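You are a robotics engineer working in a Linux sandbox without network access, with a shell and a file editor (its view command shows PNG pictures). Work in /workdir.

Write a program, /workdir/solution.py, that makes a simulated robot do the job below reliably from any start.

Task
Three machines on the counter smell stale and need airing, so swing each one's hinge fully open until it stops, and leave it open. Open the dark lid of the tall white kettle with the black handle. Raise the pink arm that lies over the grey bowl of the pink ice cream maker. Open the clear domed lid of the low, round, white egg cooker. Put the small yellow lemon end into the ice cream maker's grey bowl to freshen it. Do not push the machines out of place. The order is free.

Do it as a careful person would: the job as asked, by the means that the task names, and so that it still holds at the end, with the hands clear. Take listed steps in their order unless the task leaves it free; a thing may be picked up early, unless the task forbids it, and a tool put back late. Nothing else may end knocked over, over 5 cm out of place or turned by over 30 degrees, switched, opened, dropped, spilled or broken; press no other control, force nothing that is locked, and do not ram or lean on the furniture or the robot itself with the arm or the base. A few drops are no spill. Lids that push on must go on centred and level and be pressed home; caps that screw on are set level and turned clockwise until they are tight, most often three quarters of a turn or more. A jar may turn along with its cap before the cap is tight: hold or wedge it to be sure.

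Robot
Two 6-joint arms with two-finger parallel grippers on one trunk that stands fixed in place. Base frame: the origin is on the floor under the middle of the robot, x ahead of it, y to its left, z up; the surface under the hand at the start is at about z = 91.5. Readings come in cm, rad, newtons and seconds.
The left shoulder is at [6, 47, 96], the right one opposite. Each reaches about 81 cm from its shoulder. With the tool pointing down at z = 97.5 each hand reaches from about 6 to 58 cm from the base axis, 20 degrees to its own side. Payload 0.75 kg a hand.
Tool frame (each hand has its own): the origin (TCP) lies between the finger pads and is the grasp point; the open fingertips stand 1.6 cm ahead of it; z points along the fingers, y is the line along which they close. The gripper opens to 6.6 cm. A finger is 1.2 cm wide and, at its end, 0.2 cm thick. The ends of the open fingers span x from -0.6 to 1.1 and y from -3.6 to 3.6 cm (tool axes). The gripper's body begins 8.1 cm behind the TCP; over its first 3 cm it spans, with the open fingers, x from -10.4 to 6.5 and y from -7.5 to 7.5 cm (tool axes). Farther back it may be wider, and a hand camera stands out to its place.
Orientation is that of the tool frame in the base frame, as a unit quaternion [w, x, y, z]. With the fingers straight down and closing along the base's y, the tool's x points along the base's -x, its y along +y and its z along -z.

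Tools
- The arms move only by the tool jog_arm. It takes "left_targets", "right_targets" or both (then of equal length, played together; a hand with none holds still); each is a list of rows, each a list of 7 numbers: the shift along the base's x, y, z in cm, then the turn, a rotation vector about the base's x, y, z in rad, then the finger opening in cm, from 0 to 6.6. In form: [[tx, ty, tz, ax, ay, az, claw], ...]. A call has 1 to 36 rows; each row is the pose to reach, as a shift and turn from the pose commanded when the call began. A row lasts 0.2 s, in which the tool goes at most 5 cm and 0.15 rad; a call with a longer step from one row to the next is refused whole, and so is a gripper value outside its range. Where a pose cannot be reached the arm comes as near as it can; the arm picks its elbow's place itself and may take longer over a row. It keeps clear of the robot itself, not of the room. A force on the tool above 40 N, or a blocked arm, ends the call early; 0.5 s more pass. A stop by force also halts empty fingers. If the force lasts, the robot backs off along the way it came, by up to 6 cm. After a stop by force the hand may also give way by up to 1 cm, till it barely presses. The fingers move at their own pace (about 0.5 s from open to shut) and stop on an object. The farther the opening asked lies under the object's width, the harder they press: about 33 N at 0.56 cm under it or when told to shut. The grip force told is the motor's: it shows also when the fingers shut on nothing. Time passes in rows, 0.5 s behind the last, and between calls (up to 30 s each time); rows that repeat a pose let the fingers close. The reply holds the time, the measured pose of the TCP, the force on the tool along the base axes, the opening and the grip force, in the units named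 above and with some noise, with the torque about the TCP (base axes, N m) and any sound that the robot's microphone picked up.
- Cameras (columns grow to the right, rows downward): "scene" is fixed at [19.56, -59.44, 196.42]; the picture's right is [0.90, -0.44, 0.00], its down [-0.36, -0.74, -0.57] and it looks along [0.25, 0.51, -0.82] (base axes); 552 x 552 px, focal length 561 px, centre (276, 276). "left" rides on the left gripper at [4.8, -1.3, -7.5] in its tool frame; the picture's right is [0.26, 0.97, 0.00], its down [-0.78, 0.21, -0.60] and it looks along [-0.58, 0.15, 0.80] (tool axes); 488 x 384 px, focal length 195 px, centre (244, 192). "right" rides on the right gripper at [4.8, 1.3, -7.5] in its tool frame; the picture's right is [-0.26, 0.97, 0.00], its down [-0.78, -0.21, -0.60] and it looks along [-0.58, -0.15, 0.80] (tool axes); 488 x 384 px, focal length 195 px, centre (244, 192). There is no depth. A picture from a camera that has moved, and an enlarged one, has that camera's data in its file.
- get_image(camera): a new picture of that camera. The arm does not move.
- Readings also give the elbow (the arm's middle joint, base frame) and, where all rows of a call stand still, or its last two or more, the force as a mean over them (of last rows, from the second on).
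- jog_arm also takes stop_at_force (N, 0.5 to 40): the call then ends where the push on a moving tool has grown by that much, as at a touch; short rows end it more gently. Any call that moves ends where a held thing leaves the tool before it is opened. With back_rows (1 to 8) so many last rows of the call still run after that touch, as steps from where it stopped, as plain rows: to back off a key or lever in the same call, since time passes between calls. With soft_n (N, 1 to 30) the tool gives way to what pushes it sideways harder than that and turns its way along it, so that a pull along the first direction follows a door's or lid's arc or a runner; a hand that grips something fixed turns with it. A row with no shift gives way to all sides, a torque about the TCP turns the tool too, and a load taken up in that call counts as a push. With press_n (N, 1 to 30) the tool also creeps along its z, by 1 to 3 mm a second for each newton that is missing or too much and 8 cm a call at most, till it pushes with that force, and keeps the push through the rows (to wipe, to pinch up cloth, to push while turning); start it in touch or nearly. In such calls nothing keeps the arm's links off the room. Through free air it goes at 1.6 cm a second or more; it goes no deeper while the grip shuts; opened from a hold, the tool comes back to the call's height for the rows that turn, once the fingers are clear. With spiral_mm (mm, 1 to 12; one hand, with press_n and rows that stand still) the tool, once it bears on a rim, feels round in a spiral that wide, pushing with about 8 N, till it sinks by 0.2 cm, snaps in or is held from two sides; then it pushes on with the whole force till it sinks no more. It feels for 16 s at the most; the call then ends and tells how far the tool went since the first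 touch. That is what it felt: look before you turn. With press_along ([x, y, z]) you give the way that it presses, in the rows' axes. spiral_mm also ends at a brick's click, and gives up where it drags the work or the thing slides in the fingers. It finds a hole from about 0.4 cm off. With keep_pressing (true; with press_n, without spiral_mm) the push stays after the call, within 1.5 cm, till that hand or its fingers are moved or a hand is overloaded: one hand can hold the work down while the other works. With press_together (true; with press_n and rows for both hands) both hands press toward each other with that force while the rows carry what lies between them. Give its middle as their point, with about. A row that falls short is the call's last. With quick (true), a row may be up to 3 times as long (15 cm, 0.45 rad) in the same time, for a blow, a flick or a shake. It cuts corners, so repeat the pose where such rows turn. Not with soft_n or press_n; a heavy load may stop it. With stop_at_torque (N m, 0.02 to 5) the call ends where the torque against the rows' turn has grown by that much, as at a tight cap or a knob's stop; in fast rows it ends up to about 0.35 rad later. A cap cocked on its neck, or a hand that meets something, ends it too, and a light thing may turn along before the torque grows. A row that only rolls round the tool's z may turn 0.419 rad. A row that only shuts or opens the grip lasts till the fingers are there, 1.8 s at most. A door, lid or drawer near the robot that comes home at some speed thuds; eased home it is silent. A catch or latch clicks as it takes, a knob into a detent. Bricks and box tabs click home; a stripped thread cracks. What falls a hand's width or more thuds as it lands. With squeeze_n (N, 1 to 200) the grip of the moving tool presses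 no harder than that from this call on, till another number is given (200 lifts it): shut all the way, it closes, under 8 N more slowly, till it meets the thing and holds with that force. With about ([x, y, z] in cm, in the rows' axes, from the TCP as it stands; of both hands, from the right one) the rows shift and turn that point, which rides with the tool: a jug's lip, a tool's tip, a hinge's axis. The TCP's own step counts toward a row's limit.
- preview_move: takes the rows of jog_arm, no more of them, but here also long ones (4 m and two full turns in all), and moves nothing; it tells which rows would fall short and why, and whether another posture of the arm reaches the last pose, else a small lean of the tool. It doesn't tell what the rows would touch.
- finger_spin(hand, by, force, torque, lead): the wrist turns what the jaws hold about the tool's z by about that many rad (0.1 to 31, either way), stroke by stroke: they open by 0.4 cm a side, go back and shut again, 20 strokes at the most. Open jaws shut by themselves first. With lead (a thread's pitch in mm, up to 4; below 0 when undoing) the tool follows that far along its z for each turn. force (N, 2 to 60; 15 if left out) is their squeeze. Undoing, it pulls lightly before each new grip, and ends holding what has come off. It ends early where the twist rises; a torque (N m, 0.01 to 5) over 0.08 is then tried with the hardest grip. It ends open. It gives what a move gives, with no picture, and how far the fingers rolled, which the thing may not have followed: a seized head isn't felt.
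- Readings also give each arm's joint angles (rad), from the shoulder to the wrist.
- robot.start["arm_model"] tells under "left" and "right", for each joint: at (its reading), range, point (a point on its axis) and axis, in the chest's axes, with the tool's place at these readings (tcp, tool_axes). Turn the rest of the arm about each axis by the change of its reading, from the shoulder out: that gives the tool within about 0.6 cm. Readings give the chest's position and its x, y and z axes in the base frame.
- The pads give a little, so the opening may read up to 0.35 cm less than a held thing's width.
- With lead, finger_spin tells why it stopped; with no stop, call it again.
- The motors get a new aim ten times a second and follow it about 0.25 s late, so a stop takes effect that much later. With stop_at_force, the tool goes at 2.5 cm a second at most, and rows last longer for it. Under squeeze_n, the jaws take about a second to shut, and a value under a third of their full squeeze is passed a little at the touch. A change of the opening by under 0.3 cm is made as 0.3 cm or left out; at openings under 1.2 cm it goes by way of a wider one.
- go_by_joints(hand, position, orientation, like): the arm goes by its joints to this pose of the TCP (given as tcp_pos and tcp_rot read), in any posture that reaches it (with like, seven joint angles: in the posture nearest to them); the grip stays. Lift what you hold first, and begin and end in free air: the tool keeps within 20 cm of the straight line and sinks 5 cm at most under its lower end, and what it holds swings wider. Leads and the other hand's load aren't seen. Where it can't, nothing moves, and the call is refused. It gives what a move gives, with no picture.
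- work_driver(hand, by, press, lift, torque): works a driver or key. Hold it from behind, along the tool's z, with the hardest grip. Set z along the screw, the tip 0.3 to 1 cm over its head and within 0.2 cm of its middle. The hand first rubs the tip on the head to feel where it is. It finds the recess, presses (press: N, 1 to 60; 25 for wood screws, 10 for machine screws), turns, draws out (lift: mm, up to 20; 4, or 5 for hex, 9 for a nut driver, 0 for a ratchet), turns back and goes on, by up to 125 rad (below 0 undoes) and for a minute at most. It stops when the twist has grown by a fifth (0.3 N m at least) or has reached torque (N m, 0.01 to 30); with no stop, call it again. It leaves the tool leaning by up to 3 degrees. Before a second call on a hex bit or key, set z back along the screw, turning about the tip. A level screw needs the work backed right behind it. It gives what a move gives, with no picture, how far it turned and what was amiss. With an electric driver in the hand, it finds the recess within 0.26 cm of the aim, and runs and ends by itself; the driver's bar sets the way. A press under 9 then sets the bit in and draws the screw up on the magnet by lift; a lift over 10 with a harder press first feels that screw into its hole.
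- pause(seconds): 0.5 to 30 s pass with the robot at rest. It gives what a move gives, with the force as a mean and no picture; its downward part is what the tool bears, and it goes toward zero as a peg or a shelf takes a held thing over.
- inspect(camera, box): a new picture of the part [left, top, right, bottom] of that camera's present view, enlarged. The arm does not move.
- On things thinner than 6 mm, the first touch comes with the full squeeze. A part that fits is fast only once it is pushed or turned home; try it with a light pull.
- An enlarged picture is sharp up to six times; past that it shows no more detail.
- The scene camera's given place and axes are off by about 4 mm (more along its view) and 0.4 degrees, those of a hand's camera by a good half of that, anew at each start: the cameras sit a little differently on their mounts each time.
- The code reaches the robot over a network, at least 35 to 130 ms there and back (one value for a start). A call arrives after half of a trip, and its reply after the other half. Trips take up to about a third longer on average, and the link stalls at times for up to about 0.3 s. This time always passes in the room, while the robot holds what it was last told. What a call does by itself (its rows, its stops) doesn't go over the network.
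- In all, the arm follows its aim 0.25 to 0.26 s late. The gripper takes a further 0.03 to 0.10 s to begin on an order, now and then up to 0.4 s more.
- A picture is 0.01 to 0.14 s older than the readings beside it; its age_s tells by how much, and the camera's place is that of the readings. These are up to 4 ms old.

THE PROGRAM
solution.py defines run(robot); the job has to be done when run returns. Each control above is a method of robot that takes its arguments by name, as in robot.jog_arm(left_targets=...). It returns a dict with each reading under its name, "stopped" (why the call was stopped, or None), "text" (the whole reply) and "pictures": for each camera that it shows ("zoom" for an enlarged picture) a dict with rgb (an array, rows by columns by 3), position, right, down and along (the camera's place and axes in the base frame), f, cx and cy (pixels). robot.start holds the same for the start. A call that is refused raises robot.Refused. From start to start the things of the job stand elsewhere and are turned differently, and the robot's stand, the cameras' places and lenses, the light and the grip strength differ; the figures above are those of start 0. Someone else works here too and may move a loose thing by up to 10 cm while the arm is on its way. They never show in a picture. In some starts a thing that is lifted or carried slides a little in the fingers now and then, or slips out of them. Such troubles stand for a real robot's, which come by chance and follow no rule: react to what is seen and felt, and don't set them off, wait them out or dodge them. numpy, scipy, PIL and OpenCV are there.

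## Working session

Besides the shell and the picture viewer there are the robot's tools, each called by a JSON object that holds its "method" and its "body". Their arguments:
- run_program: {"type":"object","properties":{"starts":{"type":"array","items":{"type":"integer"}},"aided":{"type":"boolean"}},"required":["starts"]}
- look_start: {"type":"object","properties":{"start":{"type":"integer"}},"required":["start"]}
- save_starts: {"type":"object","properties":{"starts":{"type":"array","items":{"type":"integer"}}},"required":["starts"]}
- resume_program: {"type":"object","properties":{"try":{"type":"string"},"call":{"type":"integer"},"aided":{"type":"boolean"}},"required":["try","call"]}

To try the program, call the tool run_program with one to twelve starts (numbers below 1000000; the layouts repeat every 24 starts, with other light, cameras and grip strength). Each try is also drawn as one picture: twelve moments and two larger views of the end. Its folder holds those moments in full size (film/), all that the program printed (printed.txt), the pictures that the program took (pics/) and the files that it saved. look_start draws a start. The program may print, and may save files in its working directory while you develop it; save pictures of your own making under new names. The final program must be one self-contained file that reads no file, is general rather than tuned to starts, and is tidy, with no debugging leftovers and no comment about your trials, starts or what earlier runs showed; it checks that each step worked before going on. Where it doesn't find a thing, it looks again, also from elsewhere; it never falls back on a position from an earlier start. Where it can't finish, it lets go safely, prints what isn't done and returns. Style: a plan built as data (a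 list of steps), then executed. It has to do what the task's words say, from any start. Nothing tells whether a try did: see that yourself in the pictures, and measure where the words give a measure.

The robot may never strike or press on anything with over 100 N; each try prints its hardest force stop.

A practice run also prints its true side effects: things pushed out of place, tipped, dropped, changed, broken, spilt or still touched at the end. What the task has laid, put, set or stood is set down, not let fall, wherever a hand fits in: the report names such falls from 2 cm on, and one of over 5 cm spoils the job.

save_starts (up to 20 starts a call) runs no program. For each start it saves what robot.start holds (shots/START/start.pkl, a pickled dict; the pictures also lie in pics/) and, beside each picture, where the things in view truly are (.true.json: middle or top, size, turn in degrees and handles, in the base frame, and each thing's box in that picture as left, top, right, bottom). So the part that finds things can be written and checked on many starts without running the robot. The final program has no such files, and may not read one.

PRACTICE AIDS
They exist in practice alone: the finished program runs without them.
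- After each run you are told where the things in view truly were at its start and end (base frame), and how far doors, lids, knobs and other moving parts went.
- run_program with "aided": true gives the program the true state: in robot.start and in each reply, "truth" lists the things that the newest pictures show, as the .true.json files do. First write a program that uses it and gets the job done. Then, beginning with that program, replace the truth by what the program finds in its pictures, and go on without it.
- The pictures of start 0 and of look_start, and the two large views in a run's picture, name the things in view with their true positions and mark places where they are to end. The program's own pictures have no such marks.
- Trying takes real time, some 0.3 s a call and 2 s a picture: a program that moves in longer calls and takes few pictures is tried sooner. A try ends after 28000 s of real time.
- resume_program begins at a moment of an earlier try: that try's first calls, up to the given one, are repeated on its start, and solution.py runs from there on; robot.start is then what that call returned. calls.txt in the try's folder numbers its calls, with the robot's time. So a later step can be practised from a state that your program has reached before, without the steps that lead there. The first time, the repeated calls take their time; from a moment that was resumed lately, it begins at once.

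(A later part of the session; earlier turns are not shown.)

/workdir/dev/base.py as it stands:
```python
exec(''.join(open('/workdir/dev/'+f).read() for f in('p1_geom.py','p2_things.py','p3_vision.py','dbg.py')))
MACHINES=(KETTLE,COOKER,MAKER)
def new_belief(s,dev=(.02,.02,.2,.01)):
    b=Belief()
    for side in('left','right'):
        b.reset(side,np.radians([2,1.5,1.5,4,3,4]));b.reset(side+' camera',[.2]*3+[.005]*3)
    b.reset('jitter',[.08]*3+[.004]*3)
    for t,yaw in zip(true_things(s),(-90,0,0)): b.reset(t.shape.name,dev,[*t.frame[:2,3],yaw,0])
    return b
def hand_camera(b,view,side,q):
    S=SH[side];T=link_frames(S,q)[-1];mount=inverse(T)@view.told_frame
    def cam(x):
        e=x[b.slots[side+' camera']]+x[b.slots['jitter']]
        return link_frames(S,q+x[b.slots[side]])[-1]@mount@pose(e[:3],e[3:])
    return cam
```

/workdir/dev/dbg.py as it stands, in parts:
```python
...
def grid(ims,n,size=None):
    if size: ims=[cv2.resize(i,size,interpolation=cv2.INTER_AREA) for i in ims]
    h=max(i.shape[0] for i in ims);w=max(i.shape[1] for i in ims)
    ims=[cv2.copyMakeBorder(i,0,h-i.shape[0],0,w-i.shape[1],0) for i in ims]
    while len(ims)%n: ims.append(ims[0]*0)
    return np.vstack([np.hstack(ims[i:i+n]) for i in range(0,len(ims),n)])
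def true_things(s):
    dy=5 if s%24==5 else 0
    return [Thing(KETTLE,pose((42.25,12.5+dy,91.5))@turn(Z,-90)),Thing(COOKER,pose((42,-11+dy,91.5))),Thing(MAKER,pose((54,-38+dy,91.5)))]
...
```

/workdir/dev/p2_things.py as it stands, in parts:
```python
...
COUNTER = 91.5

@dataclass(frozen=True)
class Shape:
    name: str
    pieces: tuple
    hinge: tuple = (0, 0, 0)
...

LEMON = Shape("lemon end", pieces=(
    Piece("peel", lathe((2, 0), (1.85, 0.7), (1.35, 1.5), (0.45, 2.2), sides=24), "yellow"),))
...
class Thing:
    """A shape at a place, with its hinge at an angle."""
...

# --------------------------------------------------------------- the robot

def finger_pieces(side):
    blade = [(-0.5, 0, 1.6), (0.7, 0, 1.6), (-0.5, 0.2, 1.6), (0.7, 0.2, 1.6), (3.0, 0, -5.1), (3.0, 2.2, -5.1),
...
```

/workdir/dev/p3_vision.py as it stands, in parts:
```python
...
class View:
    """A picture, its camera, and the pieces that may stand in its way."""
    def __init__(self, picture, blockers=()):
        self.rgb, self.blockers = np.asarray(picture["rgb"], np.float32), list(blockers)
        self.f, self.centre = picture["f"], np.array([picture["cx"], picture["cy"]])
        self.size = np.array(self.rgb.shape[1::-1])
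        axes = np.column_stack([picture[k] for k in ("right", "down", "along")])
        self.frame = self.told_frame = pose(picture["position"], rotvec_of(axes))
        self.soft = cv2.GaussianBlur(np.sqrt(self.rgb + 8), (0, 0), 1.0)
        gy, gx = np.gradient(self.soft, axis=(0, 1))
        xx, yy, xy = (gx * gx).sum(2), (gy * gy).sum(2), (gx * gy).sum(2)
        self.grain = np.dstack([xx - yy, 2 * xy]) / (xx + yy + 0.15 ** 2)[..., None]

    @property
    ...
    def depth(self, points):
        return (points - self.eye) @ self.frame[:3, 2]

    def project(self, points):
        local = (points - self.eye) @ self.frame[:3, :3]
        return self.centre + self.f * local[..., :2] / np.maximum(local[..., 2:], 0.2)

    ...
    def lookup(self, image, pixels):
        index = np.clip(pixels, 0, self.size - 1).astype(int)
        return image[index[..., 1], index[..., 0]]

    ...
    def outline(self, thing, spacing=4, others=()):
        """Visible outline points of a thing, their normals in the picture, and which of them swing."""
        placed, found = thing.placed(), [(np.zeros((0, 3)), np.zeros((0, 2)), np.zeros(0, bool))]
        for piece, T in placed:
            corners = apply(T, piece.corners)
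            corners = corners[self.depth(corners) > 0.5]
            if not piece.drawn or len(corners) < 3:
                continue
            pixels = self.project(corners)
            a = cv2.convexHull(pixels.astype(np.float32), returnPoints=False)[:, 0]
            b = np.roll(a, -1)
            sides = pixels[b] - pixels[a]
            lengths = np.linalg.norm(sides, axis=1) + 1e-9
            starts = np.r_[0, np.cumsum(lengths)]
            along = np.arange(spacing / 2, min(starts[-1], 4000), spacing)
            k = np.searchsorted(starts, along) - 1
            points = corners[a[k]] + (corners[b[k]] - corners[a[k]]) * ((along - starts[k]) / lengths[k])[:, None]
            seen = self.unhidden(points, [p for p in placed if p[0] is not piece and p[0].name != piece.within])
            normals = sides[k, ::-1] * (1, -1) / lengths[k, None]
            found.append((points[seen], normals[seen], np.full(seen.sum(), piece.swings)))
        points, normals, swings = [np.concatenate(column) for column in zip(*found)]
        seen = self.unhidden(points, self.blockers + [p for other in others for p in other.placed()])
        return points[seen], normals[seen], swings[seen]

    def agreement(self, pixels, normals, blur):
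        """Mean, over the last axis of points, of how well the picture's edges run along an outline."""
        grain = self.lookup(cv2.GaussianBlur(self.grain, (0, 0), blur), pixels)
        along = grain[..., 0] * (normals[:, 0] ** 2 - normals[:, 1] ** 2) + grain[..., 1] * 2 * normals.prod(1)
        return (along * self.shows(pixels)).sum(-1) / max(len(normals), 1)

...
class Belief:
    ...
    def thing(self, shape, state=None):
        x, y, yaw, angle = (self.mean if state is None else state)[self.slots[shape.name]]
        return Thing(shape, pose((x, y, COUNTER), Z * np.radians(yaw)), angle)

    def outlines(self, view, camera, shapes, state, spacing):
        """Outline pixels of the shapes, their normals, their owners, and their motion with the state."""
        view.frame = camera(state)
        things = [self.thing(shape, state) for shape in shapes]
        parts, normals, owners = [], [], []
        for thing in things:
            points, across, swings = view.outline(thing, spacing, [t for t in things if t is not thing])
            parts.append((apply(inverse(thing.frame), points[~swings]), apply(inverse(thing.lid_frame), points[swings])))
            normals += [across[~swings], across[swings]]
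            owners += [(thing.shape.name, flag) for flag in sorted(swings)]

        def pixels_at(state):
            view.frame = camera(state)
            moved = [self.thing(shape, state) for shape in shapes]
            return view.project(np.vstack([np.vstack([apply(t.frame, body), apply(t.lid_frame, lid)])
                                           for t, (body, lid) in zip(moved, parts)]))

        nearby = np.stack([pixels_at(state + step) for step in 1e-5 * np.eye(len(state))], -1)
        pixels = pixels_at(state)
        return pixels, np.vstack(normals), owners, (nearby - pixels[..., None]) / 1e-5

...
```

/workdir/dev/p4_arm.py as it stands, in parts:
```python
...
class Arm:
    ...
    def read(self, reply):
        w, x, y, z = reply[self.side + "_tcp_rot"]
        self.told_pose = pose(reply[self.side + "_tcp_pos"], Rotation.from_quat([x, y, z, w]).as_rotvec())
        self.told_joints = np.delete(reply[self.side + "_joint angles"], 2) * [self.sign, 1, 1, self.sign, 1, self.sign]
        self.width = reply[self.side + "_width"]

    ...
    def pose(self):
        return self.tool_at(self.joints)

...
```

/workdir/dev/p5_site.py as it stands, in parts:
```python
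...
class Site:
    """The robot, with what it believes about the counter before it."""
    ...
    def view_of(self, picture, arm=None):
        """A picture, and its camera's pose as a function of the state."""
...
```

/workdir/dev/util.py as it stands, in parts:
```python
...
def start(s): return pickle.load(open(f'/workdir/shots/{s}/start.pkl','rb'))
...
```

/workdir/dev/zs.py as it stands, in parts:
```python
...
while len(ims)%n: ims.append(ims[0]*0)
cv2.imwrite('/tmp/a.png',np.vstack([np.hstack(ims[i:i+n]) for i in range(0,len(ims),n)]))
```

```bash
cd /workdir/runs; head -22 011_start0/printed.txt
```

```text
  look 0 left kettle 0.68 [0.69, 0.73] [ 42.3   12.23 -89.14   0.03] [42.39  6.03] -0.0 [42.2, 6.3, 111.4]
off (0, 0, 0)
  look 1 left kettle 0.70 [0.65, 0.73] [ 42.21  12.18 -89.38   0.06] [42.27  5.98] -0.0 [42.2, 6.3, 111.4]
   in tip [-3.93  0.56 18.64] err [-0.03 -0.14  0.74] 
   lever 24 tip [-3.39  0.77 19.24] err [-0.06  0.07  0.33] (3.3, [42.2, 6.3, 111.4])
   lever 48 tip [-3.42  0.79 20.92] err [-0.2   0.09  0.85] (11.0, [42.2, 6.3, 111.4])
   out tip [-6.18 -0.1  21.23] err [ 0.   -0.15  0.03] (2.9, [42.3, 6.3, 111.4])
    ! ['heard: click']
   shut tip [-3.05 -0.   22.9 ] err [-0.05 -0.   -0.1 ] (-0.0, [42.3, 6.3, 111.4])
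off (0.5, 0, 0)
  look 6 left kettle 0.71 [0.66, 0.74] [ 42.25  12.13 -89.68   0.01] [42.29  5.93] -0.0 [42.3, 6.3, 111.4]
   in tip [-3.69  0.78 18.66] err [-0.29  0.08  0.76] 
   lever 24 tip [-2.88  0.76 19.22] err [-0.06  0.06  0.31] (3.7, [42.4, 6.1, 111.4])
   lever 48 tip [-2.9   0.72 21.04] err [-0.18  0.02  0.96] (12.0, [42.4, 6.1, 111.4])
   out tip [-5.66 -0.06 21.37] err [ 0.02 -0.11  0.17] (2.9, [42.5, 6.3, 111.4])
    ! ['heard: click']
   shut tip [-3.   -0.05 22.95] err [ 0.   -0.05 -0.05] (-0.0, [42.5, 6.3, 111.4])
off (-0.6, 0, 0)
  look 11 left kettle 0.71 [0.65, 0.71] [ 42.4   12.07 -89.25  -0.01] [42.49  5.87] -0.0 [42.5, 6.3, 111.4]
   in tip [-4.53  0.51 19.06] err [-0.03 -0.19  1.16] 
   lever 24 tip [-4.01  0.76 19.31] err [-0.08  0.06  0.4 ] (0.1, [42.5, 6.3, 111.4])
   lever 48 tip [-4.03  0.73 21.06] err [-0.21  0.03  0.99] (7.9, [42.5, 6.3, 111.4])
```

```bash
cd /workdir/dev; python3 - <<'E'
import re
s=open('p3_vision.py').read()
s=s.replace('''        self.grain = np.dstack([xx - yy, 2 * xy]) / (xx + yy + 0.15 ** 2)[..., None]
''','''        self.grain, self.blurred = np.dstack([xx - yy, 2 * xy]) / (xx + yy + 0.15 ** 2)[..., None], {}

    @cached_property
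    def tones(self):
        """For each tone of a piece, the pixels that may have it."""
        smooth = cv2.GaussianBlur(self.rgb, (0, 0), 0.8) + 6
        plain = (np.ptp(smooth, axis=2) < 0.35 * smooth.max(2)) & (smooth.min(2) > 50) & (smooth.max(2) < 250)
        cast = np.median(smooth[plain] / smooth[plain][:, 1:2], axis=0) if plain.sum() > 500 else 1
        r, g, b = np.log(smooth / cast).transpose(2, 0, 1)
        neutral = (abs(r - g) < 0.14) & (abs(g - b) < 0.25)
        bright = np.median(g[plain]) if plain.sum() > 500 else 5
        return {"white": neutral & (g > bright - 0.6), "grey": neutral, "dark": g < bright - 0.3,
                "pink": (r - g > 0.14) & (g - b < 0.5 * (r - g)), "red": (r - g > 0.5) & (g - b < 0.5 * (r - g)),
                "yellow": (g - b > 0.4) & (r - g < 0.45 * (g - b)) & (r - g > -0.12)}
''')
s=s.replace('''"""Visible outline points of a thing, their normals in the picture, and which of them swing."""
        placed, found = thing.placed(), [(np.zeros((0, 3)), np.zeros((0, 2)), np.zeros(0, bool))]
        for piece, T in placed:''','''"""Visible outline points of a thing, their outward normals in the picture, and their pieces' numbers."""
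        placed, found = thing.placed(), [(np.zeros((0, 3)), np.zeros((0, 2)), np.zeros(0, int))]
        for number, (piece, T) in enumerate(placed):''')
s=s.replace("np.full(seen.sum(), piece.swings)))","np.full(seen.sum(), number)))")
s=s.replace("points, normals, swings = [np.concatenate","points, normals, numbers = [np.concatenate").replace("return points[seen], normals[seen], swings[seen]","return points[seen], normals[seen], numbers[seen]")
s=s.replace('''        grain = self.lookup(cv2.GaussianBlur(self.grain, (0, 0), blur), pixels)
''','''        if blur not in self.blurred:
            self.blurred[blur] = cv2.GaussianBlur(self.grain, (0, 0), blur)
        grain = self.lookup(self.blurred[blur], pixels)
''')
s=s.replace('''            points, across, swings = view.outline(thing, spacing, [t for t in things if t is not thing])
''','''            points, across, numbers = view.outline(thing, spacing, [t for t in things if t is not thing])
            swings = np.array([piece.swings for piece in thing.shape.pieces])[numbers]
''')
s=s.replace('''

@dataclass
class Match:''','''
    def best_shift(self, shape, place, reach, step, others):
        """Score and (x, y, yaw) of the best fit of a shape, in edges and tones, within reach of a place."""
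        thing = standing(shape, *place)
        scale = self.f / max(self.depth(thing.frame[:3, 3]), 10)
        points, normals, numbers = self.outline(thing, 1.2 * scale, others)
        steps = np.arange(-reach, reach + 0.01, step)
        shifts = np.array([(x, y, 0) for x in steps for y in steps])
        pixels = self.project(points + shifts[:, None])
        edges = self.agreement(pixels, normals, round(0.35 * step * scale + 0.5, 0)) * len(points) / (len(points) + 30)
        wanted = np.array([piece.tone or "" for piece in shape.pieces])[numbers]
        inside = pixels - 0.5 * scale * normals
        matching = sum(self.lookup(mask, inside[:, wanted == tone]).sum(1) for tone, mask in self.tones.items())
        scores = edges * matching / ((wanted != "").sum() + 10)
        return scores.max(), tuple(place + shifts[scores.argmax()])

    def search(self, shape, others):
        """The best score and place of a shut machine anywhere on the counter."""
        rough = [self.best_shift(shape, (x, y, yaw), 6, 1, others)
                 for x in range(34, 80, 12) for y in range(-66, 67, 12) for yaw in range(0, 360, 45)]
        spots = []
        for _, place in sorted(rough, reverse=True):
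            if len(spots) < 3 and all(np.hypot(place[0] - x, place[1] - y) > 3 for x, y in spots):
                spots.append(place[:2])
        return max(self.best_shift(shape, (x, y, yaw), 2, 0.4, others) for x, y in spots for yaw in range(0, 360, 8))


@dataclass
class Match:''')
s=s.replace('''        x, y, yaw, angle = (self.mean if state is None else state)[self.slots[shape.name]]
        return Thing(shape, pose((x, y, COUNTER), Z * np.radians(yaw)), angle)
''','''        return standing(shape, *(self.mean if state is None else state)[self.slots[shape.name]])
''')
open('p3_vision.py','w').write(s)
s=open('p2_things.py').read()
s=s.replace('''

# --------------------------------------------------------------- the robot''','''

def standing(shape, x, y, yaw=0, angle=0):
    return Thing(shape, pose((x, y, COUNTER), Z * np.radians(yaw)), angle)


# --------------------------------------------------------------- the robot''')
open('p2_things.py','w').write(s)
E
cat > s1.py <<'E'
src=lambda *f:''.join(open('/workdir/dev/'+x).read() for x in f)
exec(src('base.py'));exec(src('p4_arm.py','p5_site.py'))
class R:
    def __init__(s,n): s.start=pickle.load(open(f'/workdir/shots/{n}/start.pkl','rb'))
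if __name__=='__main__':
  for n in eval(sys.argv[1]):
    site=Site(R(n));v=site.view_of(site.robot.start['pictures']['scene']);t0=time.time();out=[];got=[]
    for t,yaw in list(zip(true_things(n),(-90,0,0))):
        sc,p=v.search(t.shape,got);got.append(standing(t.shape,*p));e=np.array(p)-[*t.frame[:2,3],yaw];e[2]=(e[2]+180)%360-180
        out.append('%.2f %5.1f %5.1f %4d%s'%(sc,*e,' BAD' if np.abs(e[:2]).max()>2.5 or abs(e[2])>14 else '    '))
    print('%2d'%n,*out,'%.0fs'%(time.time()-t0),sep=' | ',flush=True)
E
export OMP_NUM_THREADS=1; python3 s1.py "range(0,40,2)" > /tmp/o1 & python3 s1.py "range(1,40,2)" > /tmp/o2; wait; sort -n /tmp/o1 /tmp/o2
```

```text
 0 | 0.29  -1.0  -0.7    2     | 0.41  -1.0  -0.6    0     | 0.45  -1.0  -0.4    0     | 11s
 1 | 0.32   0.8   0.1    2     | 0.44   0.6   0.0    0     | 0.46   0.6   0.0    0     | 11s
 2 | 0.27  -0.2  -0.1    2     | 0.43  -0.6  -0.2    0     | 0.51  -0.4   0.0    0     | 11s
 3 | 0.32  -0.9   0.5    2     | 0.44  -1.0   0.4    0     | 0.48  -0.6   0.4    0     | 11s
 4 | 0.32  -1.0  -0.3    2     | 0.41  -1.0  -0.4 -176 BAD | 0.42  -1.0   0.0    0     | 12s
 5 | 0.38  -0.2   2.9    2 BAD | 0.24  -0.6  33.2  144 BAD | 0.38  -0.6   4.0    0 BAD | 11s
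 6 | 0.28  -0.6  -0.9    2     | 0.44  -0.4  -1.0    0     | 0.42   0.0  -0.4    0     | 10s
 7 | 0.33  -1.0   0.7    2     | 0.36  -0.6   0.6    0     | 0.39  -1.0   1.4    0     | 10s
 8 | 0.29   0.4  -0.3    2     | 0.39   0.4  -0.6    0     | 0.42   0.0  -0.6    0     | 10s
 9 | 0.30  -1.0  -1.1    2     | 0.43  -0.6  -1.0    0     | 0.50  -0.6  -0.6    0     | 10s
10 | 0.27   0.4   0.5    2     | 0.38   0.4   0.0    0     | 0.39   0.0   0.0    0     | 13s
11 | 0.30  -0.6  -0.5    2     | 0.42  -0.6  -0.6    0     | 0.45  -0.6  -0.6    0     | 12s
12 | 0.29   0.8  -0.5    2     | 0.45   0.6  -0.6    0     | 0.46   0.6  -0.4    0     | 13s
13 | 0.26   0.4  -0.5    2     | 0.47   0.4  -1.0    0     | 0.45   0.4  -0.6    0     | 13s
14 | 0.29   0.1   0.9    2     | 0.39   0.0   0.6    0     | 0.47  -0.4   0.6    0     | 11s
15 | 0.32   0.8  -0.5    2     | 0.46   1.0  -0.6    0     | 0.42   0.6  -0.4    0     | 12s
16 | 0.30   0.8   0.5    2     | 0.41   0.6   0.6    0     | 0.47   0.6   0.6    0     | 12s
17 | 0.30  -0.0  -1.3    2     | 0.39   0.0  -1.6    0     | 0.48   0.0  -1.4    0     | 11s
18 | 0.31   0.8   0.5    2     | 0.41   0.6   0.4    0     | 0.48   1.0   0.4    0     | 14s
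19 | 0.30  -0.6   0.1    2     | 0.43  -0.6   0.0    0     | 0.38  -0.2   0.4    0     | 14s
20 | 0.29  -0.6  -0.9    2     | 0.41  -0.6  -1.0    0     | 0.46  -1.0  -0.4    0     | 14s
21 | 0.37   0.1   0.5    2     | 0.42   0.0   0.6    0     | 0.53   0.0   1.0    0     | 11s
22 | 0.28   0.4  -0.5    2     | 0.42   0.0  -0.6    0     | 0.47   0.0  -0.4    0     | 14s
23 | 0.28  -0.6  -0.9    2     | 0.40  -0.6  -1.0    0     | 0.37  -0.4  -0.6    0     | 14s
24 | 0.38   0.8   0.1    2     | 0.39   0.6   0.0    0     | 0.53   1.0   0.0    0     | 11s
25 | 0.29  -0.2  -0.5    2     | 0.36   0.0  -0.6    0     | 0.41   0.0  -0.4    0     | 13s
26 | 0.23   0.8   0.1    2     | 0.42   0.6   0.4    0     | 0.43   0.6   0.4    0     | 9s
27 | 0.37   0.1   0.5    2     | 0.42   0.0   0.6    0     | 0.51   0.4   0.6    0     | 10s
28 | 0.29  -0.2  -1.1    2     | 0.44   0.0  -1.0    0     | 0.43   0.0  -0.4    0     | 12s
29 | 0.32  -0.6   0.7    2     | 0.44  -0.6   0.6    0     | 0.50  -0.6   0.6    0     | 12s
30 | 0.31  -0.2   0.1    2     | 0.43  -0.6   0.6    0     | 0.46  -1.0   0.6    0     | 12s
31 | 0.35   1.4   0.1    2     | 0.42   1.6   0.0    0     | 0.41   2.0  -0.4    0     | 13s
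32 | 0.34  -0.6  -0.5    2     | 0.43  -1.0  -0.4    0     | 0.49  -1.0  -0.4    0     | 12s
33 | 0.30  -0.6  -0.1    2     | 0.41  -0.6  -0.6    0     | 0.49  -0.4  -0.4    0     | 14s
34 | 0.29  -0.6  -0.5    2     | 0.43  -0.4  -0.4    0     | 0.42  -0.4  -0.4    0     | 13s
35 | 0.34  -0.2   0.5    2     | 0.41   0.0   0.4    0     | 0.41   0.4   0.4    0     | 13s
36 | 0.30  -0.6   0.5    2     | 0.41  -0.6   0.0    0     | 0.47  -0.2   0.4    0     | 11s
37 | 0.32   1.4   0.5    2     | 0.41   1.0   0.0    0     | 0.32   1.8   0.4    0     | 11s
38 | 0.35   0.4   0.5    2     | 0.45   0.4   0.0    0     | 0.43   0.4   0.4    0     | 9s
39 | 0.33   0.4   1.1    2     | 0.45   0.4   0.8    0     | 0.41   0.8   1.0    0     | 9s
```

```bash
cd /workdir/dev; cat t10.py; python3 - <<'E'
import pickle
L=pickle.load(open('/workdir/runs/007_start21/log.pkl','rb'));print(len(L),type(L[0]),[ (type(x).__name__) for x in L[0]] if not isinstance(L[0],dict) else L[0].keys())
E
```

```text
exec(open('base.py').read())
ims=[]
for s in range(40):
    a=pickle.load(open(f'../shots/{s}/start.pkl','rb'));p=a['pictures']['scene'];v=View(p)
    T=true_things(s)
    vis=[v.shows(v.project(apply(t.frame,[(0,0,0),(0,0,22),(11,0,36) if t.shape is MAKER else (8,0,28)]))).astype(int).tolist() for t in T]
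    if s<24: print(s,np.round(p['position']),round(p['f']),vis,a['chest position'],np.round(a['right_tcp_pos']))
    if s<20: ims.append(p['rgb'][:,:,::-1])
cv2.imwrite('../view/z.png',grid(ims,5,(380,380)))
44 <class 'dict'> dict_keys(['side', 'a', 'p', 'T', 'dq', 't'])
```

```bash
cd /workdir/dev; cat > s2.py <<'E'
exec(open('s1.py').read().split("if __name__")[0])
rows=[]
for n in range(40):
    st=R(n).start;ims=[]
    tj=json.load(open(glob.glob(f'/workdir/shots/{n}/pics/*scene*.true.json')[0]));L=[t for t in tj['things'] if t['name']=='lemon end']
    if not L: L=[t for t in json.load(open(glob.glob(f'/workdir/shots/{n}/pics/*right*.true.json')[0]))['things'] if t['name']=='lemon end']
    c=np.array(L[0]['centre'])
    for cam in('scene','right'):
        v=View(st['pictures'][cam]);u=v.project(c).astype(int);r=int(4.5*v.f/v.depth(c));m=v.tones['yellow']
        pad=lambda a:cv2.copyMakeBorder(a,200,200,200,200,0)[max(u[1]+200-r,0):u[1]+200+r,max(u[0]+200-r,0):u[0]+200+r]
        im=cv2.resize(pad(v.rgb[:,:,::-1].astype(np.uint8).copy()),(95,95));mm=cv2.resize(pad(m.astype(np.uint8)*255),(95,95),interpolation=cv2.INTER_NEAREST)
        ims+=[im,cv2.cvtColor(mm,8)]
    cv2.putText(ims[1],str(n),(2,14),0,.5,(0,255,0));rows.append(np.hstack(ims))
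cv2.imwrite('/tmp/a.png',grid(rows,4))
E
python3 s2.py
```

```text
(no output)
```

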